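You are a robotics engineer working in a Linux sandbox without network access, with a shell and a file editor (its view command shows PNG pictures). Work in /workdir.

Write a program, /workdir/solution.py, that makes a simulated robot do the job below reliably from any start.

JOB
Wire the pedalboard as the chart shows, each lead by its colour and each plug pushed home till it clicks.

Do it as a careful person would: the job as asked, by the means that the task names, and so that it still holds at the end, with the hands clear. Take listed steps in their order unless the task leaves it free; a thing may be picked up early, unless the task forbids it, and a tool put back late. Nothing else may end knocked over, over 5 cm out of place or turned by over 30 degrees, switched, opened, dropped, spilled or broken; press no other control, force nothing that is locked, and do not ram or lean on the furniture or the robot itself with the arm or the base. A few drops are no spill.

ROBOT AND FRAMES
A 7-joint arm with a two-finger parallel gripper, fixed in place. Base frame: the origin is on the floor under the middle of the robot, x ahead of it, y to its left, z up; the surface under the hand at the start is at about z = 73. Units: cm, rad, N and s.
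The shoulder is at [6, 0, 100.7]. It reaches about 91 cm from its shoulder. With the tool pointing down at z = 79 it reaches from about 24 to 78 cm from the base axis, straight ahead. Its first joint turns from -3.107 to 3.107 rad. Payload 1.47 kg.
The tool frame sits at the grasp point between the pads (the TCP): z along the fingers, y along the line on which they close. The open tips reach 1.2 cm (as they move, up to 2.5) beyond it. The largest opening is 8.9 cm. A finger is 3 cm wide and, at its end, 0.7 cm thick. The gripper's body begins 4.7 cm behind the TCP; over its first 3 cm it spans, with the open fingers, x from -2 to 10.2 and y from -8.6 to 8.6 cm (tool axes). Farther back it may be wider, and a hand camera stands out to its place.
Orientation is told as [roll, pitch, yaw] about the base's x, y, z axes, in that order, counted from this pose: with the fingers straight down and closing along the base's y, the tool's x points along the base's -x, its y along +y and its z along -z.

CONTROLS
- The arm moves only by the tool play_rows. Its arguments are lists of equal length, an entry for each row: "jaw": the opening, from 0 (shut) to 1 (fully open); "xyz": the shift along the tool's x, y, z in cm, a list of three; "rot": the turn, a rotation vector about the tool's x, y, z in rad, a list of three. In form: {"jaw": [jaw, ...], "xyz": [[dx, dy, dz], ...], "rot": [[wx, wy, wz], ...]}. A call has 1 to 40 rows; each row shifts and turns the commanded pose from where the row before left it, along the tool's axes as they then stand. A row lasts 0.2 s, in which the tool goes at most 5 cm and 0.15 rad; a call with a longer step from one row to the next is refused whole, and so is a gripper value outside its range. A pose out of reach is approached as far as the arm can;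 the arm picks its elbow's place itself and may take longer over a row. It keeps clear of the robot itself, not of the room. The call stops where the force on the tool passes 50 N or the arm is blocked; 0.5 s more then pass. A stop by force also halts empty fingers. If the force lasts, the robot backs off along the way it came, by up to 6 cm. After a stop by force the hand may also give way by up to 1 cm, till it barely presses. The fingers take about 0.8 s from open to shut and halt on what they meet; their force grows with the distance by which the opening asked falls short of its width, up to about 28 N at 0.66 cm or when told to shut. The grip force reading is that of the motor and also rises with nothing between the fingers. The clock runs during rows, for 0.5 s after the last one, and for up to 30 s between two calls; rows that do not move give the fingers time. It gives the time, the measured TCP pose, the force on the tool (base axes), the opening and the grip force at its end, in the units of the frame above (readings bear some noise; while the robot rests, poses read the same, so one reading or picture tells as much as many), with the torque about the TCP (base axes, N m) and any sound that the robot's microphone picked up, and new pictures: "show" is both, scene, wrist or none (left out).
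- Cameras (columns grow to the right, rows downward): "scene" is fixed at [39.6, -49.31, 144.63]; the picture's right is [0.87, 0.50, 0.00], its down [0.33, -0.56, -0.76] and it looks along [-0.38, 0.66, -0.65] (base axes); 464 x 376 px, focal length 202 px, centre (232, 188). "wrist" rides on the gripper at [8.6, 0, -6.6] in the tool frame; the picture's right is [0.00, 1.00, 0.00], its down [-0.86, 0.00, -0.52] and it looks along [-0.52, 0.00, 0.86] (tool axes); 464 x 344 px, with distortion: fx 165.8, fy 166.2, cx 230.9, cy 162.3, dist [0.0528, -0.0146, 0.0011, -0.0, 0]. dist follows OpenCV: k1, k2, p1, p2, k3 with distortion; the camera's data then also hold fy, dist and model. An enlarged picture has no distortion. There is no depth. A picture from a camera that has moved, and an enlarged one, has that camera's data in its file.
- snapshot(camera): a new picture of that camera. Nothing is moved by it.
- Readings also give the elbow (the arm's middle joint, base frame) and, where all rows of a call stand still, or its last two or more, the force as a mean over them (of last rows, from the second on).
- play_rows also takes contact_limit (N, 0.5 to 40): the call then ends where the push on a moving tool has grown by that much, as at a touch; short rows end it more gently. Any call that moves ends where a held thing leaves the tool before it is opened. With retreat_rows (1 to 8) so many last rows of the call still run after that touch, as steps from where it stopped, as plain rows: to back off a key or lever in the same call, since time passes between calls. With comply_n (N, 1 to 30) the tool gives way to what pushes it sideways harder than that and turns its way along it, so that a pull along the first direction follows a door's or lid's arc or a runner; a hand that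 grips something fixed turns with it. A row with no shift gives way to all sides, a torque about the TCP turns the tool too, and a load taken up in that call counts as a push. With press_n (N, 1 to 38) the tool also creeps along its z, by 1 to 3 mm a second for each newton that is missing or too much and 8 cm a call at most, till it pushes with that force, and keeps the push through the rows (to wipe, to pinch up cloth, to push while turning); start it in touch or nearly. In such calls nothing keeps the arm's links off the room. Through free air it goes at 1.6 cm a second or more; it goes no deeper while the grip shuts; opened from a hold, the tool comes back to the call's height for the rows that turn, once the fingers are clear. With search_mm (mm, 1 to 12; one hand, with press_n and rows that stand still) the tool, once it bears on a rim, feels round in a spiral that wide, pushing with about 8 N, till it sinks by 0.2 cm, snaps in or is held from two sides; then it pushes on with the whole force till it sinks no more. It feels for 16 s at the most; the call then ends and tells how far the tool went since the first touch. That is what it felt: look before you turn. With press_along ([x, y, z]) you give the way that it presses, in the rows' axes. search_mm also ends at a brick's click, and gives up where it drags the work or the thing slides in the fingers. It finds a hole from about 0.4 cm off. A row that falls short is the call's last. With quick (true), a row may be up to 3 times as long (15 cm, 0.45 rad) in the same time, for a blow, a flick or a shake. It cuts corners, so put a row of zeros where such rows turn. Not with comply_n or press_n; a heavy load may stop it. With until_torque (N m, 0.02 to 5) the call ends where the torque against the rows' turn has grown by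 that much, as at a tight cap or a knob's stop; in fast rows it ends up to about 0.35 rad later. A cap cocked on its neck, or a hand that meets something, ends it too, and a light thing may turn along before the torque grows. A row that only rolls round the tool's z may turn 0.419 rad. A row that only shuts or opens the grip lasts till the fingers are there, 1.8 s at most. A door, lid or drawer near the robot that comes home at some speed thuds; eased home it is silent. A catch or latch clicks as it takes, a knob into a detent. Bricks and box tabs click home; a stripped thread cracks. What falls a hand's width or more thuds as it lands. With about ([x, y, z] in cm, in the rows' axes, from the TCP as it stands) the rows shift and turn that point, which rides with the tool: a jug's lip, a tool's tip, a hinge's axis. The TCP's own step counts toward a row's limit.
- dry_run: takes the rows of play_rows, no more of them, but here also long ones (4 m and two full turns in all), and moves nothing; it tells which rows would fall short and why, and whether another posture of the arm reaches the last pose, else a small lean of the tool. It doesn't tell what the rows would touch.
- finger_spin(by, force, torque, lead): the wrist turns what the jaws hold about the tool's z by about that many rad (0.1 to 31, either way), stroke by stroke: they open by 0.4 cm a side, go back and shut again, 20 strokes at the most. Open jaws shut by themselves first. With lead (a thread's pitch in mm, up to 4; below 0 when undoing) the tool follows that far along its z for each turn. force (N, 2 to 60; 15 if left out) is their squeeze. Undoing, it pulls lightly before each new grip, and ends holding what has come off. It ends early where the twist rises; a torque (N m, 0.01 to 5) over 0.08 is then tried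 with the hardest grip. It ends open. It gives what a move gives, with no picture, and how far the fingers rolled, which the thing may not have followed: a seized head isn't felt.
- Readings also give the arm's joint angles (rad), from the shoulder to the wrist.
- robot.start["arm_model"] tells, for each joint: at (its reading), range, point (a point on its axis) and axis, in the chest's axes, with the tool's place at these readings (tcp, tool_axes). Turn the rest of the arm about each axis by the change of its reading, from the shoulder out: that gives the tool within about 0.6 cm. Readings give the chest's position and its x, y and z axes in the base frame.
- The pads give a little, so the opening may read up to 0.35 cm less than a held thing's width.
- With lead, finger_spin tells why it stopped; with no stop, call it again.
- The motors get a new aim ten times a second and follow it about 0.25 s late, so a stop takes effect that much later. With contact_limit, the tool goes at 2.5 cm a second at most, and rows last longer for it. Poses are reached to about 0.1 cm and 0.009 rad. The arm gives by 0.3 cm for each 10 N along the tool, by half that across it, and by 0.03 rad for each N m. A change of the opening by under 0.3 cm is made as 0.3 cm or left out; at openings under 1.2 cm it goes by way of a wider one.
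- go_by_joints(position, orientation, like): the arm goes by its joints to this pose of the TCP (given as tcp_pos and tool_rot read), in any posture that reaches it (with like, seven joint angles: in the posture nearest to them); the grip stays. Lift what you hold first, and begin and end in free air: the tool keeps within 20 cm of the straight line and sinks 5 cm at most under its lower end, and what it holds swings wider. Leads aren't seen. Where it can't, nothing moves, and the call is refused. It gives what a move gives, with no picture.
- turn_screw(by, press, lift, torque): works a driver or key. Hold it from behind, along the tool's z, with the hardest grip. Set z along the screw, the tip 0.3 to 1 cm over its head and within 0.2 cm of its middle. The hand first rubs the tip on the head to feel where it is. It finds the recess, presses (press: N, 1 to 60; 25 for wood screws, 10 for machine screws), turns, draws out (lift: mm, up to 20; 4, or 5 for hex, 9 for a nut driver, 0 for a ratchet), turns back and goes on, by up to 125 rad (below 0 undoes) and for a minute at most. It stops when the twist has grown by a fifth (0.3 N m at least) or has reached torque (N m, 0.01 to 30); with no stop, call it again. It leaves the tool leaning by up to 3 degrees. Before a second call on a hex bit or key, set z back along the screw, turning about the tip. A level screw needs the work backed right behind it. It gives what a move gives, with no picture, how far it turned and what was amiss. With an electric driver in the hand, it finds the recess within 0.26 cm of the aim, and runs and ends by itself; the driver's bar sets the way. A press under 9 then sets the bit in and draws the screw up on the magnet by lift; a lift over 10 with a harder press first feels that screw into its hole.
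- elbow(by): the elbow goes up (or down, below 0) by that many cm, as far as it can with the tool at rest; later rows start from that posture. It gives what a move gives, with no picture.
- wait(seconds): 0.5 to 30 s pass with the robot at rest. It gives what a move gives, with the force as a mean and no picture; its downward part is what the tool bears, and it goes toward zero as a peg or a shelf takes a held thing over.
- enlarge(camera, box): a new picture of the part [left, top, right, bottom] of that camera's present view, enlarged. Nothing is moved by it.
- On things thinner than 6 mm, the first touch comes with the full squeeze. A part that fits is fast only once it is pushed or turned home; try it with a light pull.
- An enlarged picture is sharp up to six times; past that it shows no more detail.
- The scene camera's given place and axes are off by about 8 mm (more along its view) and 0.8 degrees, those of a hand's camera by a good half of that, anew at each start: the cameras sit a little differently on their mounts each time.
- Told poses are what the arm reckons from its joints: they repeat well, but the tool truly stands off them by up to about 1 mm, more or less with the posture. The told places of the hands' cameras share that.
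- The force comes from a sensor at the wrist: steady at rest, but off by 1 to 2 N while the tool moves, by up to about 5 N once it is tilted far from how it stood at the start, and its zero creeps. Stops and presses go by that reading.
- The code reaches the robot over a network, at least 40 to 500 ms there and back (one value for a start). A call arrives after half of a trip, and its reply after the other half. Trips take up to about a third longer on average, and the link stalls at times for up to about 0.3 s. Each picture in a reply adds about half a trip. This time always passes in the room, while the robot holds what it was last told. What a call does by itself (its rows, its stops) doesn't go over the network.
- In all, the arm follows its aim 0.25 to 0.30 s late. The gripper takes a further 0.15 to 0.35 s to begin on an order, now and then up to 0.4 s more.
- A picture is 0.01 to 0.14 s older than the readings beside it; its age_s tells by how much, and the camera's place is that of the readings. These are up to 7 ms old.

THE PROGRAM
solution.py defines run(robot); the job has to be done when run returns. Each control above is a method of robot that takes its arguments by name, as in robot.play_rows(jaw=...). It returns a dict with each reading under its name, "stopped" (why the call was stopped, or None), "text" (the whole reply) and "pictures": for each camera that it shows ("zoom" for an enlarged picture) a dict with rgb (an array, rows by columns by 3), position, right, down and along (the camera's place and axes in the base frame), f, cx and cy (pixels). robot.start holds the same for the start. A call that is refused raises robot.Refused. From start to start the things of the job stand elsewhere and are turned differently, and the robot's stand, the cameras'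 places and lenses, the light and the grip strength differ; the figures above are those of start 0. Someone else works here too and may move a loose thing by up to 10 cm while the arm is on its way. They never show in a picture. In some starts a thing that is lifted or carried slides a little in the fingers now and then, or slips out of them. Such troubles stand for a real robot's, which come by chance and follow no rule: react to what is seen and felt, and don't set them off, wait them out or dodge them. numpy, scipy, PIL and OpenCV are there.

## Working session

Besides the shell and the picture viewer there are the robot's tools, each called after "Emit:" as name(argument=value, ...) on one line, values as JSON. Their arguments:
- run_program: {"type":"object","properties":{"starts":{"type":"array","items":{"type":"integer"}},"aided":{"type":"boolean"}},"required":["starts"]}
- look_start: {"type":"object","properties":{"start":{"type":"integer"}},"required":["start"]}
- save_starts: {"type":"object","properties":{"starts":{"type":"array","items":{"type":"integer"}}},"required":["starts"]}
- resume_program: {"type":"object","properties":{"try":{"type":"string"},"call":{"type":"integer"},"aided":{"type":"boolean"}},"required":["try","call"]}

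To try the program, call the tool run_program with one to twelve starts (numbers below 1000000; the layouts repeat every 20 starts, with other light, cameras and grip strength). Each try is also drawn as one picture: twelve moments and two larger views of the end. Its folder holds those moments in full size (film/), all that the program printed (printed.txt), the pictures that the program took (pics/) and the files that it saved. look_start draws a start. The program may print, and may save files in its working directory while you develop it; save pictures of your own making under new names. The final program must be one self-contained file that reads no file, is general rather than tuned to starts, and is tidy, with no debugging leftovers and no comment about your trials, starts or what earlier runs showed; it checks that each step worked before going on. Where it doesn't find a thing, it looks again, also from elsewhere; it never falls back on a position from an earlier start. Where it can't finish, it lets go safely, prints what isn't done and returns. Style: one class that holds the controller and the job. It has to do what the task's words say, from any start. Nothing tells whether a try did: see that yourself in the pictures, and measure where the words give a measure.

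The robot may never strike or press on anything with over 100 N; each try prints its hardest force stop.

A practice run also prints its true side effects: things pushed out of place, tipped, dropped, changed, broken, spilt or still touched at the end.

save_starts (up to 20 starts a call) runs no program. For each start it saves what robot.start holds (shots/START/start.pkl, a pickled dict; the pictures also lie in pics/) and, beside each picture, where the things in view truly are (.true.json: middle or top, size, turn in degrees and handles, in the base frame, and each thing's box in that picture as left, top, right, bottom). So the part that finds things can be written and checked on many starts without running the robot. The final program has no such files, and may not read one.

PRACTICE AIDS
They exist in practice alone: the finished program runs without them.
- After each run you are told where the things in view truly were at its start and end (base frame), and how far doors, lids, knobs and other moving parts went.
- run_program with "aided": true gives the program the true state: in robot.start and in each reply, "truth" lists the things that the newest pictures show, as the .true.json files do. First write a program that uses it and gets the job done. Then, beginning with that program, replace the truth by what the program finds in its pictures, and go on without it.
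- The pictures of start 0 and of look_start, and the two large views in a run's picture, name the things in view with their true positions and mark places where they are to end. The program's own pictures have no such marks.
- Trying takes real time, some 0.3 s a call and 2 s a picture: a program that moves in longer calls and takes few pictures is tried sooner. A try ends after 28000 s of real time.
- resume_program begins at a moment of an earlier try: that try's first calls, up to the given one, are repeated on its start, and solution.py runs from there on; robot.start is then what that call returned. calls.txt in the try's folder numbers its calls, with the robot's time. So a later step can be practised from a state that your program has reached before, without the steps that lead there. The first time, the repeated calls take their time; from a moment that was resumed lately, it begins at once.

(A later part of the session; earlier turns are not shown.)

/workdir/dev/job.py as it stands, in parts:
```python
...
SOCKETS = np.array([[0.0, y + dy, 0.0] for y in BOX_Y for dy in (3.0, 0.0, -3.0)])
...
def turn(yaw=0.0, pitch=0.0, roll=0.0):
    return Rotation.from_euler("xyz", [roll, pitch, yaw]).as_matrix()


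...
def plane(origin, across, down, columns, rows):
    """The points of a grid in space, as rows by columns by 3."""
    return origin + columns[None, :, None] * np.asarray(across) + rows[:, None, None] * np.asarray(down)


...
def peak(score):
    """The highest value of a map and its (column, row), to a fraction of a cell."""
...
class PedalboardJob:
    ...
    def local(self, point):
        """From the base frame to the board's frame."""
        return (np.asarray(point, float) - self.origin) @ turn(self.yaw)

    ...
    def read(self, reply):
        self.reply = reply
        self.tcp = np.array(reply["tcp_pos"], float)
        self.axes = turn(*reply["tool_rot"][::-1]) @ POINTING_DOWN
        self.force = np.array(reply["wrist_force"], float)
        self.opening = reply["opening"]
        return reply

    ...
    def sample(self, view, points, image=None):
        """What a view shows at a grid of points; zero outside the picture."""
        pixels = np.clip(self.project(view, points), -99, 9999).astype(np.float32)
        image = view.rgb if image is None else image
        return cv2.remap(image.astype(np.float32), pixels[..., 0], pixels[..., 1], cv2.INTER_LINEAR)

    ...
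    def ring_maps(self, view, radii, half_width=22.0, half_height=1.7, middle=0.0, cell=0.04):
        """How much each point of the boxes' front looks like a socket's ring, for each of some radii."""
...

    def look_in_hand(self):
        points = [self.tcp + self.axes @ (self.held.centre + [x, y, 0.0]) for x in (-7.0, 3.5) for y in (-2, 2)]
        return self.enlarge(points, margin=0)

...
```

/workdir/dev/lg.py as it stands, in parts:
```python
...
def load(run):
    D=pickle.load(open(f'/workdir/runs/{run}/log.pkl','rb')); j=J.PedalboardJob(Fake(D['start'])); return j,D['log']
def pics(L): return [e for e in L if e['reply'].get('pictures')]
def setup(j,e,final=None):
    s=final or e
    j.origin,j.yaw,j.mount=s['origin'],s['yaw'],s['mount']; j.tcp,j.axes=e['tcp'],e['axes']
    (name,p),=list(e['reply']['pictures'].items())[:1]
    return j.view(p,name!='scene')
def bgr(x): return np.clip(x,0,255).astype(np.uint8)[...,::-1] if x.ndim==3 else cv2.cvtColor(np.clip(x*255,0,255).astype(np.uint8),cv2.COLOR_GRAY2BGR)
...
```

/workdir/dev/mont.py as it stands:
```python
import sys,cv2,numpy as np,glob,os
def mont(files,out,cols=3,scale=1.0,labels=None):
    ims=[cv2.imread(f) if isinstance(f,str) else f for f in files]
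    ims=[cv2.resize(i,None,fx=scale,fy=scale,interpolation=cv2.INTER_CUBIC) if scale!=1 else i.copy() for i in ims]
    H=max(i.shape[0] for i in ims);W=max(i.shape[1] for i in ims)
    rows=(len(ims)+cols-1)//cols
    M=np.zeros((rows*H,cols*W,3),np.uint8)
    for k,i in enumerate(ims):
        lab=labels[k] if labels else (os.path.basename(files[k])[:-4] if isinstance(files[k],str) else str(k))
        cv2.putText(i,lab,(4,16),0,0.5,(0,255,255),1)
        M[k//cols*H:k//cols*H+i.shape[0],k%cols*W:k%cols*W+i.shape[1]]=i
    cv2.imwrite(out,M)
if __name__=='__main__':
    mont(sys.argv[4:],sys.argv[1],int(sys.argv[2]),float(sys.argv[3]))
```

Emit:
run_program(starts=[0,1,7,8,2,11], aided=true)

```text
start 0: the program ran to its end; ended at 492 s after 322 calls; force stops 0; side effects: none; picture: runs/010_start0/film.png
truly, at the start (base frame, cm): red patch lead middle [20.8, 53.2, 74.3]; red jack plug middle [27.6, 43.8, 74.7], turned 125.0 degrees; red jack plug middle [30.3, 46.4, 74.7], turned 134.0 degrees; blue patch lead middle [62.3, 12.0, 74.3]; blue jack plug middle [53.8, 17.7, 74.7], turned 134.0 degrees; blue jack plug middle [56.5, 20.4, 74.7], turned 153.0 degrees; yellow power lead middle [13.5, 49.1, 74.2]; yellow power plug middle [18.7, 41.3, 74.5], turned 143.0 degrees; yellow power plug middle [21.3, 44.0, 74.5], turned 139.0 degrees; white power lead middle [37.5, 25.3, 74.2]; white power plug middle [29.5, 30.6, 74.5], turned 132.0 degrees; white power plug middle [32.2, 33.3, 74.5], turned 132.0 degrees; purple power lead middle [57.8, 5.2, 74.2]
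truly, at the end (base frame, cm): red patch lead middle [30.9, 36.8, 75.6]; red jack plug middle [34.2, 46.7, 74.7], turned -173.0 degrees; red jack plug middle [37.4, 46.4, 78.8], turned -40.0 degrees; blue patch lead middle [47.0, 22.9, 77.7]; blue jack plug middle [52.5, 31.5, 78.8], turned -63.0 degrees; blue jack plug middle [55.8, 28.3, 78.8], turned -45.0 degrees; yellow power lead middle [33.5, 44.2, 77.2]; yellow power plug middle [34.9, 48.1, 78.8], turned 135.0 degrees; yellow power plug middle [40.3, 42.8, 78.8], turned 51.0 degrees; white power lead middle [41.3, 31.1, 76.8]; white power plug middle [49.9, 33.2, 78.8], turned 135.0 degrees; white power plug middle [42.4, 40.6, 78.8], turned -171.0 degrees; purple power lead middle [44.4, 25.0, 76.6]; purple power plug middle [44.5, 38.5, 78.8], turned 136.0 degrees; purple power plug middle [57.5, 25.7, 78.8], turned -87.0 degrees; pedalboard middle [51.6, 42.4, 78.4], turned -45.0 degrees
left [('red', [6])] ['red lead: something is in the way of the fingers', 'red lead: something is in the way of the fingers', 'red lead: something is in the way of the fingers', 'red lead: something is in the way of the fingers', 'red lead: something is in the way of the fingers', 'red lead: something is in the way of the fingers', 'purple lead: the wrist could not be wound round (it found no']

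start 1: the program ran to its end; ended at 493 s after 292 calls; force stops 0; side effects: none; picture: runs/010_start1/film.png
truly, at the start (base frame, cm): red patch lead middle [9.3, 65.1, 74.3]; red jack plug middle [16.1, 55.7, 74.7], turned 118.0 degrees; red jack plug middle [18.7, 58.3, 74.7], turned 134.0 degrees; blue patch lead middle [50.7, 23.8, 74.3]; blue jack plug middle [42.2, 29.5, 74.7], turned 127.0 degrees; blue jack plug middle [44.9, 32.2, 74.7], turned 169.0 degrees; yellow power lead middle [2.0, 61.1, 74.2]; yellow power plug middle [7.1, 53.3, 74.5], turned 140.0 degrees; yellow power plug middle [9.8, 55.9, 74.5], turned 141.0 degrees; white power lead middle [25.9, 37.2, 74.2]; white power plug middle [17.9, 42.5, 74.5], turned 129.0 degrees; white power plug middle [20.6, 45.2, 74.5], turned 134.0 degrees; purple power lead middle [46.1, 17.0, 74.2]; purple power plug middle [37.0, 23.4, 74.5], turned 135.0 degrees; purple power plug middle [39.7, 26.1, 74.5], turned 135.0 degrees
truly, at the end (base frame, cm): red patch lead middle [25.0, 46.3, 77.1]; red jack plug middle [26.0, 58.3, 78.8], turned 107.0 degrees; red jack plug middle [36.7, 47.6, 78.8], turned -45.0 degrees; blue patch lead middle [35.4, 34.7, 77.7]; blue jack plug middle [40.9, 43.3, 78.8], turned 158.0 degrees; blue jack plug middle [44.2, 40.1, 78.8], turned -45.0 degrees; yellow power lead middle [19.3, 51.7, 77.0]; yellow power plug middle [28.7, 54.6, 78.8], turned 135.0 degrees; yellow power plug middle [23.4, 60.0, 78.8], turned 169.0 degrees; white power lead middle [32.1, 43.6, 76.4]; white power plug middle [30.9, 52.5, 78.8], turned -116.0 degrees; white power plug middle [38.4, 45.0, 78.8], turned -45.0 degrees; purple power lead middle [32.8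, 36.9, 76.7]; purple power plug middle [33.0, 50.4, 78.8], turned 136.0 degrees; purple power plug middle [45.9, 37.5, 78.8], turned -56.0 degrees; pedalboard middle [40.1, 54.2, 78.4], turned -45.0 degrees
left [] []

start 7: the program ran to its end; ended at 667 s after 323 calls; force stops 0; side effects: none; picture: runs/010_start7/film.png
truly, at the start (base frame, cm): red patch lead middle [16.4, 72.2, 74.3]; red jack plug middle [23.1, 62.7, 74.7], turned 118.0 degrees; red jack plug middle [25.8, 65.4, 74.7], turned 134.0 degrees; blue patch lead middle [57.7, 30.9, 74.3]; blue jack plug middle [49.3, 36.6, 74.7], turned 127.0 degrees; blue jack plug middle [52.0, 39.2, 74.7], turned 169.0 degrees; yellow power lead middle [9.0, 68.1, 74.2]; yellow power plug middle [14.2, 60.3, 74.5], turned 140.0 degrees; yellow power plug middle [16.9, 63.0, 74.5], turned 141.0 degrees; white power lead middle [33.0, 44.3, 74.2]; purple power lead middle [53.2, 24.1, 74.2]; purple power plug middle [44.1, 30.5, 74.5], turned 135.0 degrees; purple power plug middle [46.8, 33.1, 74.5], turned 135.0 degrees
truly, at the end (base frame, cm): red patch lead middle [26.6, 55.9, 75.5]; red jack plug middle [29.6, 65.9, 74.7], turned -179.0 degrees; red jack plug middle [33.0, 65.3, 78.8], turned -41.0 degrees; blue patch lead middle [42.4, 41.9, 77.7]; blue jack plug middle [48.0, 50.4, 78.8], turned -95.0 degrees; blue jack plug middle [51.2, 47.0, 78.8], turned -45.0 degrees; yellow power lead middle [26.3, 58.7, 77.4]; yellow power plug middle [35.8, 61.7, 78.8], turned 135.0 degrees; yellow power plug middle [30.4, 67.1, 78.8], turned 95.0 degrees; white power lead middle [39.2, 50.8, 76.4]; white power plug middle [38.0, 59.6, 78.8], turned -68.0 degrees; white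 power plug middle [45.4, 52.1, 78.8], turned -45.0 degrees; purple power lead middle [39.9, 43.9, 76.6]; purple power plug middle [40.0, 57.4, 78.8], turned 136.0 degrees; purple power plug middle [52.9, 44.6, 78.8], turned -89.0 degrees; pedalboard middle [47.2, 61.3, 78.4], turned -45.0 degrees
left [('red', [6])] ['red lead: something is in the way of the fingers', 'red lead: something is in the way of the fingers', 'red lead: something is in the way of the fingers', 'red lead: something is in the way of the fingers', 'red lead: something is in the way of the fingers', 'red lead: something is in the way of the fingers']

start 8: the program ran to its end; ended at 496 s after 294 calls; force stops 0; side effects: none; picture: runs/010_start8/film.png
truly, at the start (base frame, cm): red patch lead middle [47.6, 39.5, 74.3]; red jack plug middle [45.7, 28.0, 74.7], turned 73.0 degrees; red jack plug middle [49.5, 28.0, 74.7], turned 89.0 degrees; blue patch lead middle [47.6, -19.0, 74.3]; blue jack plug middle [45.7, -9.0, 74.7], turned 82.0 degrees; blue jack plug middle [49.5, -9.0, 74.7], turned 124.0 degrees; yellow power lead middle [39.6, 41.8, 74.2]; yellow power plug middle [37.7, 32.6, 74.5], turned 95.0 degrees; yellow power plug middle [41.5, 32.6, 74.5], turned 96.0 degrees; white power lead middle [39.6, 8.0, 74.2]; white power plug middle [37.7, 17.4, 74.5], turned 84.0 degrees; white power plug middle [41.5, 17.4, 74.5], turned 89.0 degrees; purple power lead middle [39.6, -20.5, 74.2]; purple power plug middle [37.7, -9.6, 74.5], turned 90.0 degrees; purple power plug middle [41.5, -9.6, 74.5], turned 90.0 degrees; pedalboard middle [61.6, 10.0, 78.4], turned -90.0 degrees
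truly, at the end (base frame, cm): red patch lead middle [47.3, 14.0, 77.3]; red jack plug middle [54.5, 7.7, 78.8], turned 90.0 degrees; red jack plug middle [54.6, 22.9, 78.8], turned -84.0 degrees; blue patch lead middle [44.5, -0.4, 77.7]; blue jack plug middle [54.5, 1.7, 78.8], turned 177.0 degrees; blue jack plug middle [54.5, -2.9, 78.8], turned -91.0 degrees; yellow power lead middle [45.0, 22.9, 77.8]; yellow power plug middle [54.0, 18.3, 78.8], turned 90.0 degrees; yellow power plug middle [53.9, 25.9, 78.8], turned 57.0 degrees; white power lead middle [48.5, 8.2, 76.5]; white power plug middle [53.9, 15.3, 78.8], turned -132.0 degrees; white power plug middle [53.9, 4.7, 78.8], turned -90.0 degrees; purple power lead middle [44.3, 2.9, 76.6]; purple power plug middle [54.0, 12.3, 78.8], turned 91.0 degrees; purple power plug middle [54.0, -5.9, 78.8], turned -109.0 degrees; pedalboard middle [61.7, 10.0, 78.4], turned -90.0 degrees
left [] []

start 2: the program ran to its end; ended at 678 s after 372 calls; force stops 0; side effects: none; picture: runs/010_start2/film.png
truly, at the start (base frame, cm): red patch lead middle [10.4, 56.7, 74.3]; red jack plug middle [17.3, 47.3, 74.7], turned 126.0 degrees; red jack plug middle [19.9, 50.0, 74.7], turned 135.0 degrees; blue patch lead middle [52.2, 15.7, 74.3]; blue jack plug middle [43.7, 21.4, 74.7], turned 134.0 degrees; blue jack plug middle [46.3, 24.1, 74.7], turned 153.0 degrees; yellow power lead middle [3.1, 52.5, 74.2]; yellow power plug middle [8.4, 44.8, 74.5], turned 144.0 degrees; yellow power plug middle [11.0, 47.5, 74.5], turned 139.0 degrees; white power lead middle [27.3, 28.9, 74.2]; white power plug middle [19.3, 34.1, 74.5], turned 132.0 degrees; white power plug middle [21.9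, 36.8, 74.5], turned 132.0 degrees; purple power lead middle [47.7, 8.9, 74.2]
truly, at the end (base frame, cm): red patch lead middle [26.9, 32.0, 75.4]; red jack plug middle [37.9, 39.3, 78.8], turned 22.0 degrees; red jack plug middle [21.8, 44.6, 74.7], turned 8.0 degrees; blue patch lead middle [36.7, 26.6, 77.7]; blue jack plug middle [42.3, 35.2, 78.8], turned -168.0 degrees; blue jack plug middle [45.5, 31.9, 78.8], turned -45.0 degrees; yellow power lead middle [20.5, 43.5, 76.6]; yellow power plug middle [30.0, 46.3, 78.7], turned 133.0 degrees; yellow power plug middle [24.6, 51.7, 78.8], turned 124.0 degrees; white power lead middle [33.5, 35.5, 76.4]; white power plug middle [32.1, 44.2, 78.8], turned -104.0 degrees; white power plug middle [39.7, 36.8, 78.8], turned -44.0 degrees; purple power lead middle [34.2, 28.6, 76.8]; purple power plug middle [34.3, 42.1, 78.8], turned 136.0 degrees; purple power plug middle [47.3, 29.4, 78.8], turned -65.0 degrees; pedalboard middle [41.3, 46.1, 78.4], turned -44.0 degrees
left [('red', [2])] []

start 11: the program ran to its end; ended at 448 s after 283 calls; force stops 0; side effects: none; picture: runs/010_start11/film.png
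truly, at the start (base frame, cm): red patch lead middle [19.9, 61.6, 74.3]; red jack plug middle [26.7, 52.1, 74.7], turned 118.0 degrees; red jack plug middle [29.3, 54.8, 74.7], turned 134.0 degrees; blue patch lead middle [61.3, 20.2, 74.3]; blue jack plug middle [52.8, 25.9, 74.7], turned 127.0 degrees; blue jack plug middle [55.5, 28.6, 74.7], turned 169.0 degrees; yellow power lead middle [12.6, 57.5, 74.2]; yellow power plug middle [17.7, 49.7, 74.5], turned 140.0 degrees; yellow power plug middle [20.4, 52.4, 74.5], turned 141.0 degrees; white power lead middle [36.5, 33.7, 74.2]; white power plug middle [28.5, 38.9, 74.5], turned 129.0 degrees; white power plug middle [31.2, 41.6, 74.5], turned 134.0 degrees; purple power lead middle [56.7, 13.5, 74.2]
truly, at the end (base frame, cm): red patch lead middle [35.5, 42.6, 77.1]; red jack plug middle [36.4, 54.6, 78.8], turned 7.0 degrees; red jack plug middle [47.3, 44.0, 78.8], turned -45.0 degrees; blue patch lead middle [45.9, 31.2, 77.7]; blue jack plug middle [51.5, 39.7, 78.8], turned -175.0 degrees; blue jack plug middle [54.7, 36.5, 78.8], turned -46.0 degrees; yellow power lead middle [29.9, 48.1, 77.1]; yellow power plug middle [39.3, 51.1, 78.8], turned 135.0 degrees; yellow power plug middle [34.0, 56.5, 78.8], turned 132.0 degrees; white power lead middle [42.7, 40.1, 76.4]; white power plug middle [41.5, 48.9, 78.8], turned -117.0 degrees; white power plug middle [49.0, 41.5, 78.8], turned -45.0 degrees; purple power lead middle [43.3, 33.3, 76.7]; purple power plug middle [43.6, 46.8, 78.8], turned 135.0 degrees; purple power plug middle [56.5, 34.0, 78.8], turned -179.0 degrees; pedalboard middle [50.7, 50.7, 78.4], turned -45.0 degrees
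left [] []
```

```bash
cd /workdir; for s in 0 2; do echo == $s; grep -n "" runs/010_start$s/dev.txt | cut -c1-200 | awk '/fit red/{f=1} /fit blue/{f=0} f||/dry/' | head -26; done; grep -B2 -A2 "wound" runs/010_start0/dev.txt | cut -c1-250; grep -h "in hand" runs/010_start*/dev.txt | grep -o "err \[[^]]*\]" | tr -d 'er[]' | python3 -c "
import sys,numpy as np
a=np.loadtxt(sys.stdin); print(len(a),a.mean(0).round(2),a.std(0).round(2),np.abs(a).max(0))"
```

```text
== 0
5:  dry True every row is in reach
12:[87 t=145] fit red [-5.47 19.04] h-1.58 s0.91 | dz0.15 p-0.02 s0.94 err [ 0.   -0.05  0.03]
13:[90 t=150]   take roll 0.12 gap 0.09 open 1.4 [ 0.01 -0.01  0.06] j7 -1.133
14:[95 t=158]   in hand [-0.19 -0.    2.19] at [-4.94 12.93  0.06] err [ 0.06 -0.04  0.02] open 1.4 q [ 0.8  0.2 -2.8]
15:[104 t=170]   push 2 True 0.35 [0.04 0.07 0.03] [-8.27  0.66  3.2 ] max 14.0
16:[114 t=189] fit red [-5.42 13.9 ] h0.89 s0.80 | dz0.14 p0.01 s0.84 err [-0.03 -0.06  0.03]
17:[116 t=192]   take roll -0.22 gap -0.49 open 2.17 [-0.58  0.55  3.49] j7 2.831
18:red lead: something is in the way of the fingers
19:[124 t=202] fit red [-3.42 14.62] h0.74 s0.68 | dz0.28 p0.05 s0.75 err [ 0.05 -0.08  0.03]
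20:[126 t=204]   take roll -0.22 gap -1.03 open 2.17 [-0.52  0.57  4.1 ] j7 2.978
21:red lead: something is in the way of the fingers
22:[134 t=215] fit red [-3.39 14.65] h0.75 s0.71 | dz0.36 p0.14 s0.78 err [ 0.07 -0.04  0.03]
23:[136 t=217]   take roll -0.22 gap -1.04 open 2.11 [-0.66  0.75  3.72] j7 2.958
24:red lead: something is in the way of the fingers
25:[144 t=226] fit red [-3.39 14.66] h0.74 s0.71 | dz0.19 p0.00 s0.79 err [-0.   -0.11  0.03]
26:[146 t=229]   take roll -0.22 gap -1.02 open 2.17 [-0.56  0.68  4.05] j7 2.976
27:red lead: something is in the way of the fingers
28:[154 t=239] fit red [-3.38 14.65] h0.75 s0.71 | dz0.30 p0.10 s0.78 err [ 0.01 -0.11  0.03]
29:[156 t=242]   take roll -0.22 gap -1.04 open 2.17 [-0.63  0.56  4.04] j7 2.983
30:red lead: something is in the way of the fingers
31:[164 t=250] fit red [-3.41 14.66] h0.74 s0.73 | dz0.23 p0.06 s0.79 err [-0.02 -0.1   0.03]
32:[166 t=253]   take roll -0.22 gap -1.01 open 2.17 [-0.7   0.7   3.84] j7 2.974
33:red lead: something is in the way of the fingers
== 2
5:  dry True every row is in reach
12:[90 t=171] fit red [-9.2  19.06] h-1.58 s0.93 | dz0.12 p-0.02 s0.94 err [-0.06 -0.13  0.09]
13:[93 t=177]   take roll 0.0 gap 1.15 open 1.36 [-0.02  0.02 -0.01] j7 -1.028
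14:[98 t=185]   in hand [-0.22  0.    1.92] at [-4.88 -2.3   0.  ] err [0.1  0.02 0.12] open 1.36 q [ 1.  -0.1 -3.1]
15:[108 t=200]   push 6 True 0.60 [0.22 0.06 0.03] [-7.55  1.71  4.4 ] max 14.8
16:[118 t=219] fit red [-6.01 15.69] h0.85 s0.89 | dz0.13 p0.00 s0.96 err [-0.01 -0.05  0.09]
17:[121 t=225]   take roll -0.12 gap 0.41 open 1.39 [ 0.01 -0.04  0.  ] j7 2.925
18:  dry False would fall short: row 7, 8, 9, 10 (row 7: the arm would meet the robot's body; short by 0.5 cm and 0.14 rad; another posture of the arm reaches the last pose)
19:[123 t=225]   set down [-6.01 15.69 -4.13]
20:[136 t=255] fit red [-9.37 14.94] h1.11 s0.89 | dz0.14 p0.01 s0.96 err [ 0.01 -0.05  0.09]
21:[139 t=260]   take roll 0.0 gap 1.36 open 1.39 [-0.04  0.03 -0.02] j7 2.491
22:  dry False would fall short: row 7, 8, 9, 10 (row 7: the arm would meet the robot's body; short by 0.2 cm and 0.14 rad; another posture of the arm reaches the last pose)
23:[141 t=260]   set down [-9.37 14.94 -4.13]
24:[154 t=291] fit red [-8.27 14.02] h1.01 s0.89 | dz0.16 p0.01 s0.96 err [-0.05 -0.01  0.09]
25:[157 t=297]   take roll 0.0 gap 0.95 open 1.36 [ 0.02 -0.04 -0.  ] j7 2.536
26:  dry False would fall short: row 7, 8, 9, 10 (row 7: the arm would meet the robot's body; short by 0.1 cm and 0.14 rad; another posture of the arm reaches the last pose)
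27:[159 t=297]   set down [-8.27 14.02 -4.13]
28:[172 t=327] fit red [-8.3  13.08] h0.97 s0.90 | dz0.12 p-0.01 s0.95 err [ 0.03 -0.06  0.09]
29:[175 t=333]   take roll 0.0 gap 1.01 open 1.36 [-0.02 -0.03 -0.03] j7 2.571
30:  dry False would fall short: row 7, 8, 9, 10 (row 7: the arm would meet the robot's body; short by 0.1 cm and 0.122 rad; another posture of the arm reaches the last pose)
31:[177 t=333]   set down [-8.3  13.08 -4.13]
32:[190 t=367] fit red [-9.02 12.7 ] h1.00 s0.85 | dz0.18 p0.01 s0.97 err [-0.08 -0.08  0.09]
33:[193 t=373]   take roll 0.0 gap 1.38 open 1.39 [-0.01  0.01 -0.01] j7 2.588
34:  dry False would fall short: row 7, 8, 9, 10 (row 7: the arm would meet the robot's body; short by 0.1 cm and 0.122 rad; another posture of the arm reaches the last pose)
35:[195 t=373]   set down [-9.02 12.7  -4.13]
36:[208 t=403] fit red [-8.56 12.44] h0.97 s0.84 | dz0.20 p-0.01 s0.96 err [-0.01 -0.07  0.09]
[209 t=322]   in hand [-0.22  0.    1.95] at [ -4.91 -12.96   0.  ] err [ 0.09  0.02 -0.04] open 1.43 q [-0.4  1.  -3. ]
[219 t=334]   push 9 True 0.60 [ 0.21  0.03 -0.02] [-9.4   2.22  3.3 ] max 12.4
purple lead: the wrist could not be wound round (it found no way there; nothing moved)
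[232 t=356] fit purple [-13.44 -19.7 ] h1.57 s0.97 | dz-0.02 p-0.06 s0.98 err [-0.02 -0.1   0.11]
[235 t=362]   take roll 0.0 gap 1.51 open 1.05 [-0.03 -0.02  0.04] j7 1.047
57 [-0.02  0.01  0.03] [0.08 0.05 0.06] [0.15 0.14 0.21]
```

```bash
cd /workdir/dev; cat > sh.py <<'E'
from lg import *
# python3 sh.py cols scale run:n,n,n run:lo-hi
ims=[];lab=[]
for a in sys.argv[3:]:
    r,ns=a.split(':'); j,L=load(r); P=pics(L)
    for t in ns.split(','):
        lo,hi=(map(int,t.split('-')) if '-' in t else (int(t),int(t)))
        if hi==0: lo=hi=P[-1]['n']
        for e in P:
            if lo<=e['n']<=hi: ims.append(bgr(list(e['reply']['pictures'].values())[0]['rgb'])); lab.append(f"{r[4:]} {e['n']}")
mont(ims,'/workdir/dev/a.png',int(sys.argv[1]),float(sys.argv[2]),lab)
E
python3 sh.py 4 0.9 010_start0:108-124 010_start2:112-136 010_start1:0 010_start8:0 010_start11:0 010_start2:0; for s in 1 8 11 7; do echo == $s; grep -E "fit|set down|dry False" ../runs/010_start$s/dev.txt | cut -c1-60 | awk '{printf "%s;", $0} END{print ""}' | sed 's/\[[0-9]* t=[0-9]*\]//g; s/ s0[^;]*;/;/g'; done
```

```text
== 1
 fit white [-17.27   7.3 ] h1.59; fit white [-12.3    8.16] h2.25; fit red [-9.29 19.08] h-1.57; fit red [-6.07 18.12] h0.27; fit blue [ -9.2  -20.09] h1.57; fit blue [ -7.38 -16.27] h-0.71; fit purple [-13.39 -19.72] h1.58; fit purple [-17.55 -19.64] h1.53; fit yellow [-13.52  22.69] h-1.57; fit yellow [-18.    21.34] h-2.82;
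== 8
 fit white [-17.24   7.31] h1.55; fit white [-12.24   8.31] h2.26; fit red [-5.44 19.08] h-1.57; fit red [-6.93 16.33] h1.25; fit blue [ -9.26 -20.11] h1.58; fit blue [ -7.28 -16.43] h-0.70; fit purple [-13.44 -19.71] h1.58; fit purple [-17.61 -19.63] h1.53; fit yellow [-13.43  22.72] h-1.58; fit yellow [-18.19  21.48] h-2.82;
== 11
 fit white [-17.26   7.31] h1.57; fit white [-12.24   8.17] h2.24; fit red [-9.31 19.11] h-1.57; fit red [-5.63 18.22] h0.25; fit blue [ -9.25 -20.06] h1.57; fit blue [ -7.32 -16.24] h-0.70; fit purple [-13.42 -19.7 ] h1.57; fit purple [-17.61 -19.61] h1.52; fit yellow [-13.48  22.69] h-1.58; fit yellow [-18.08  21.35] h-2.83;
== 7
 fit white [-17.25   7.28] h1.58; fit white [-12.25   8.17] h2.25; fit red [-5.47 19.09] h-1.57; fit red [-4.87 14.06] h0.83; fit red [-3.28 14.9 ] h0.77; fit red [-3.28 14.89] h0.77; fit red [-3.26 14.91] h0.77; fit red [-3.29 14.9 ] h0.78; fit red [-3.25 14.91] h0.78; fit blue [ -9.26 -20.07] h1.58; fit blue [ -7.52 -16.  ] h-0.71; fit purple [-13.49 -19.69] h1.57; fit purple [-17.62 -19.58] h1.55; fit yellow [-13.44  22.7 ] h-1.57; fit yellow [-17.72  21.62] h-2.83;
```

View /workdir/dev/a.png

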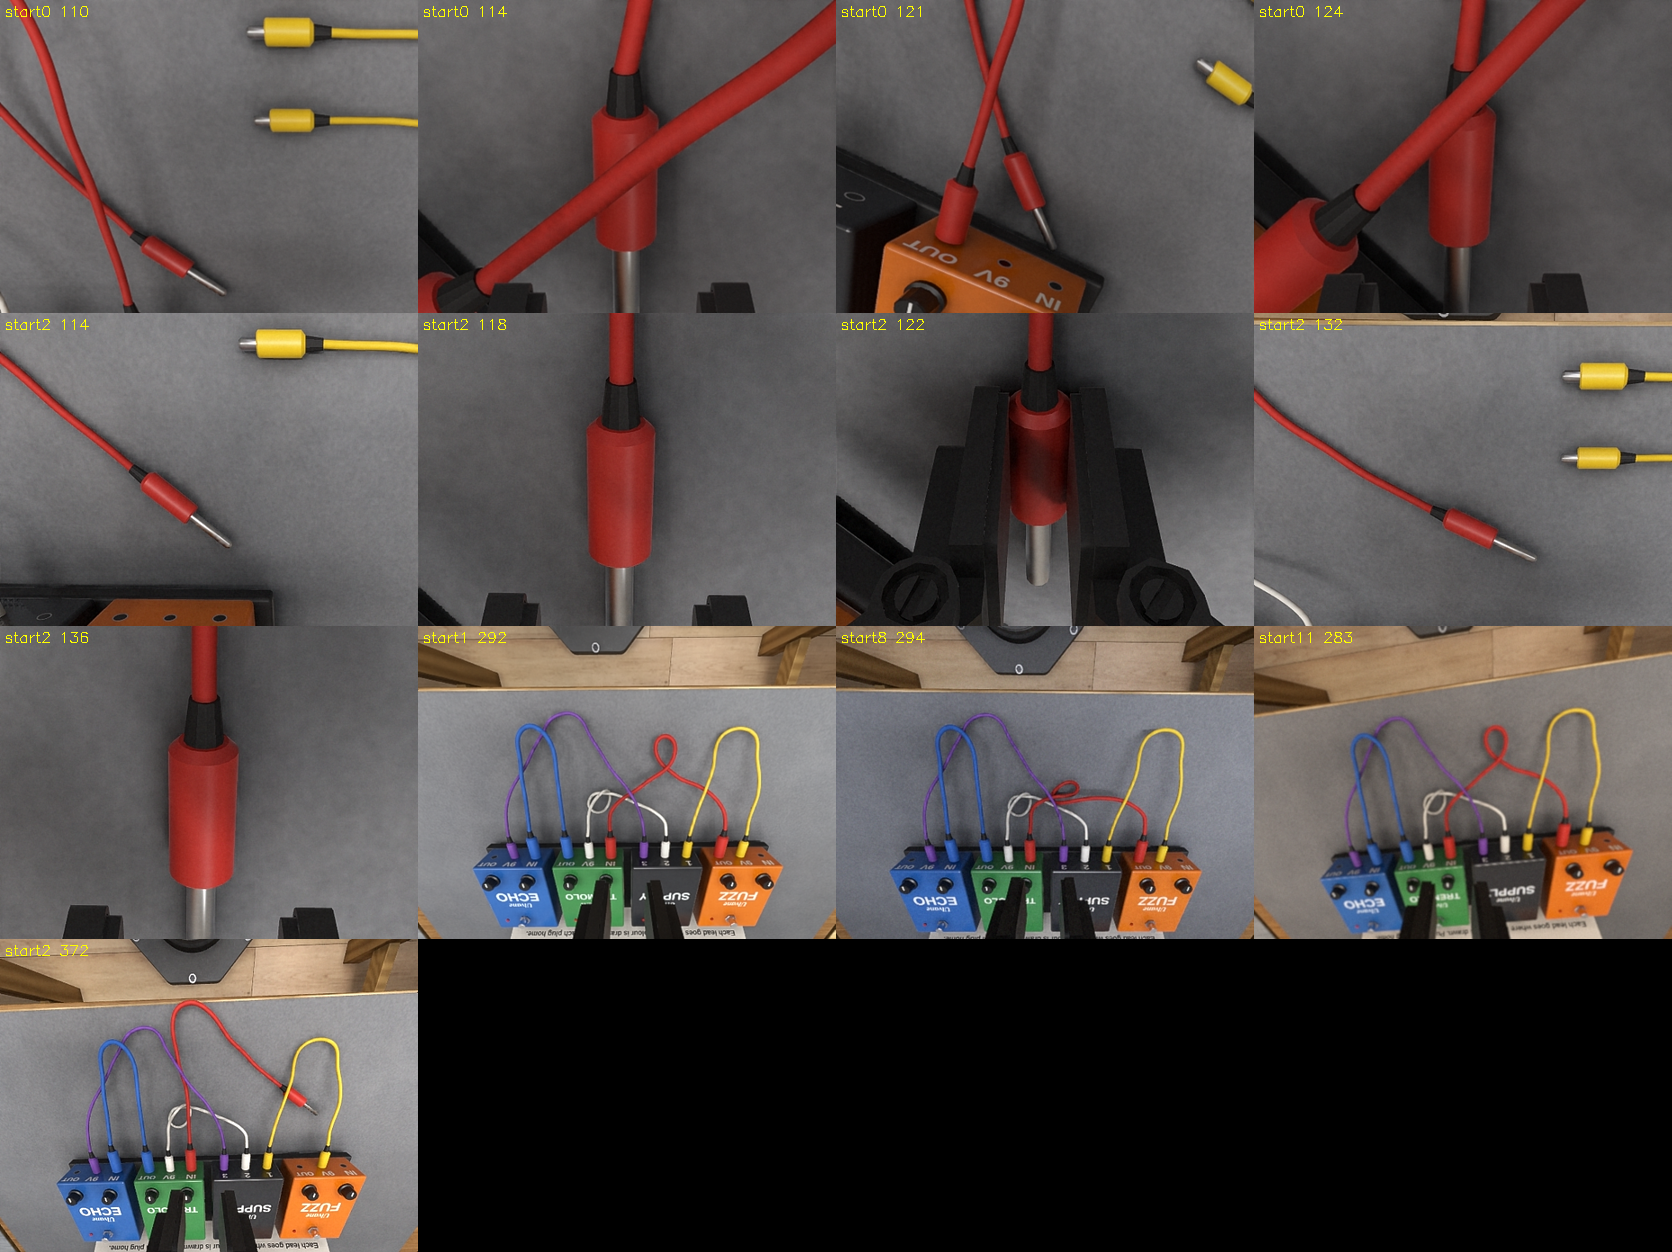

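```bash
cd /workdir/dev; cat > t8.py <<'E'
from lg import *
for r in sys.argv[1:]:
    j,L=load(r); last=None;o=[]
    for e in L:
        for t in e['reply'].get('truth') or []:
            if t['name'] in('pedalboard',):
                c=(tuple(t['centre']),t.get('yaw'))
                if c!=last: o.append(f"{e['n']}:{c[0][:2]}{c[1]}"); last=c
    print(r,*o)
E
python3 t8.py 009_start18 010_start{0,1,2,7,8,11}; grep -h push ../runs/010_start{2,7}/dev.txt; grep -h -E "survey|fit red|push [26]" ../runs/010_start{1,7}/dev.txt | cut -c1-220; python3 - <<'E'
from lg import *
j,L=load('010_start1')
print([t for t in L[-1]['reply']['truth'] if 'plug' not in t['name'] and 'lead' not in t['name']])
E
```

```text
009_start18 1:(43.6, 43.6)-45.0
010_start0 1:(51.6, 42.4)-45.0
010_start1 1:(40.0, 54.2)-45.0 135:(40.1, 54.2)-45.0
010_start2 1:(41.3, 46.0)-44.0 340:(41.3, 46.1)-44.0
010_start7 1:(47.1, 61.2)-45.0 104:(47.1, 61.3)-45.0 294:(47.2, 61.3)-45.0
010_start8 1:(61.6, 10.0)-90.0 214:(61.7, 10.0)-90.0
010_start11 1:(50.6, 50.6)-45.0 129:(50.7, 50.6)-45.0 181:(50.7, 50.7)-45.0
[55 t=103]   push 4 True 0.35 [0.05 0.08 0.01] [-10.6    0.68   5.9 ] max 16.8
[80 t=150]   push 7 True 0.60 [0.07 0.07 0.02] [-12.72   1.13   5.6 ] max 17.7
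[108 t=200]   push 6 True 0.60 [0.22 0.06 0.03] [-7.55  1.71  4.4 ] max 14.8
[242 t=460]   push 8 True 0.35 [ 0.04  0.06 -0.02] [-10.28   4.5    2.5 ] max 17.4
[270 t=506]   push 9 True 0.35 [ 0.06  0.02 -0.01] [-7.55  1.71  3.2 ] max 13.6
[294 t=549]   push 10 True 0.60 [0.02 0.08 0.05] [-12.44   0.84   6.2 ] max 18.9
[316 t=585]   push 5 True 0.35 [ 0.04  0.08 -0.06] [-8.54  1.3   3.4 ] max 15.4
[341 t=629]   push 1 True 0.85 [0.29 0.08 0.03] [-11.54  -1.64   5.3 ] max 19.0
[366 t=670]   push 3 True 0.85 [0.27 0.09 0.02] [-12.45  -0.57   5.4 ] max 18.5
[56 t=115]   push 4 True 0.35 [0.02 0.05 0.  ] [-10.68  -0.08   3.1 ] max 15.4
[80 t=166]   push 7 True 0.35 [0.04 0.08 0.04] [-9.62 -0.15  5.2 ] max 14.4
[106 t=220]   push 2 True 0.35 [0.11 0.07 0.04] [-8.7  -0.64  2.7 ] max 14.7
[197 t=433]   push 8 True 0.35 [0.07 0.09 0.  ] [-7.99  3.04  3.1 ] max 16.5
[224 t=482]   push 9 True 0.35 [ 0.06  0.07 -0.01] [-7.85  1.48  2.6 ] max 14.0
[247 t=525]   push 10 True 0.35 [0.02 0.08 0.03] [-7.92  1.13  2.6 ] max 14.2
[269 t=565]   push 5 True 0.35 [ 0.06  0.07 -0.05] [-7.99  0.49  1.4 ] max 13.6
[293 t=613]   push 1 True 0.60 [0.21 0.08 0.05] [-11.81  -3.05   3.5 ] max 17.0
[317 t=658]   push 3 True 0.60 [0.27 0.07 0.05] [-9.4  -2.34  3.5 ] max 14.9
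[35 t=63] survey y[-13.5  22.7]h-1.6 y[-17.3  22.7]h-1.6 r[-5.6 18.9]h1.4 r[-9.4 18.9]h1.6 w[-17.3   7.4]h1.6 w[-13.5   7.4]h1.6 p[-13.4 -19.7]h1.6 p[-17.2 -19.7]h1.6 b[ -5.4 -20.2]h1.6 b[ -9.2 -20.2]h1.6
[90 t=170] fit red [-9.29 19.08] h-1.57 s0.91 | dz0.12 p-0.00 s0.94 err [-0.14  0.01  0.01]
[108 t=198]   push 2 True 0.60 [0.18 0.06 0.  ] [-8.56  0.76  3.  ] max 12.1
[117 t=209] fit red [-6.07 18.12] h0.27 s0.88 | dz0.18 p-0.01 s0.95 err [-0.03  0.08  0.01]
[135 t=238]   push 6 True 0.60 [ 0.14  0.08 -0.03] [-9.34  0.97  2.7 ] max 16.5
[37 t=74] survey y[-13.5  22.7]h-1.6 y[-17.3  22.7]h-1.6 r[-5.5 19.1]h-1.6 r[-9.3 19.1]h-1.6 w[-17.3   7.2]h1.6 w[-13.5   7.2]h1.6 p[-17.3 -19.7]h1.6 p[-13.5 -19.8]h1.6 b[ -5.5 -20.1]h1.6 b[ -9.3 -20.2]h1.6
[89 t=188] fit red [-5.47 19.09] h-1.57 s0.94 | dz0.09 p-0.00 s0.94 err [-0.06 -0.13 -0.03]
[106 t=220]   push 2 True 0.35 [0.11 0.07 0.04] [-8.7  -0.64  2.7 ] max 14.7
[115 t=239] fit red [-4.87 14.06] h0.83 s0.80 | dz0.20 p0.01 s0.85 err [-0.06 -0.06 -0.03]
[126 t=268] fit red [-3.28 14.9 ] h0.77 s0.78 | dz0.32 p0.02 s0.89 err [ 0.03 -0.12 -0.03]
[137 t=298] fit red [-3.28 14.89] h0.77 s0.80 | dz0.25 p0.03 s0.87 err [ 0.02 -0.13 -0.03]
[148 t=326] fit red [-3.26 14.91] h0.77 s0.80 | dz0.32 p0.02 s0.90 err [-0.03 -0.18 -0.03]
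[159 t=354] fit red [-3.29 14.9 ] h0.78 s0.86 | dz0.16 p0.01 s0.90 err [-0.06 -0.18 -0.03]
[170 t=382] fit red [-3.25 14.91] h0.78 s0.82 | dz0.21 p0.01 s0.88 err [-0.03 -0.17 -0.03]
[{'name': 'pedalboard', 'centre': [40.1, 54.2, 78.4], 'size': [43.6, 13.2, 8.9], 'yaw': -45.0, 'tilt': 0, 'foot_top_z': [74.0, 82.9]}]
```

```bash
cd /workdir/dev; cat > t9.py <<'E'
from lg import *
from scipy.ndimage import gaussian_filter1d
np.set_printoptions(precision=2,suppress=True,linewidth=200)
import matplotlib; matplotlib.use('Agg'); import matplotlib.pyplot as plt
fig,ax=plt.subplots(5,2,figsize=(16,12)); cols=['white','red','blue','purple','yellow']
res=[]
for r in sys.argv[1:]:
    j,L=load(r)
    for i,e in enumerate(L):
        if 'look_in_hand' not in e['stack']: continue
        v=setup(j,e); held=e['note']['held']; col=e['note']['colour']; k=J.JACK if col in('red','blue') else J.POWER
        s=np.arange(-3.2,3.2,.02)
        g=J.plane(j.tcp+j.axes@held,j.axes[:,1],-j.axes[:,0],np.linspace(-.12,.12,5),s)
        pr=j.sample(v,g).mean(1); c=j.local(j.tcp+j.axes@held); pre=c[2]>-2
        ax[cols.index(col),int(pre)].plot(s,np.log(pr.sum(1)+30),lw=.7)
        if pre:
            so=np.argmin(abs(J.SOCKETS[:,1]-c[1]))
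            R=j.ring_maps(v,(0.41 if k is J.JACK else .36,),half_width=1.3,half_height=1.3,middle=J.SOCKETS[so,1],cell=0.03)
            sc,at=J.peak(R.maps[0]); yz=R.corner+R.cell*at-J.SOCKETS[so,1:]
            sn=[x for x in L[i:i+16] if x['reply'].get('heard')]
            seat=j.local(np.array(sn[0]['reply']['tcp_pos'])+j.axes@held)-J.SOCKETS[so]+[k.length/2,0,0] if sn else np.zeros(3)*np.nan
            F=np.array(sn[0]['reply']['wrist_force'])@J.turn(j.yaw) if sn else np.zeros(3)
            print(r[4:],so,f'{sc:.2f}',yz,'seat',seat,'F',F)
plt.tight_layout(); plt.savefig('a.png',dpi=90)
E
python3 t9.py 010_start{0,1,2,7,8,11} | awk 'NR%1==0' | cut -c1-90
```

```text
Traceback (most recent call last):
  File "/workdir/dev/t9.py", line 4, in <module>
    import matplotlib; matplotlib.use('Agg'); import matplotlib.pyplot as plt
    ^^^^^^^^^^^^^^^^^
ModuleNotFoundError: No module named 'matplotlib'
```

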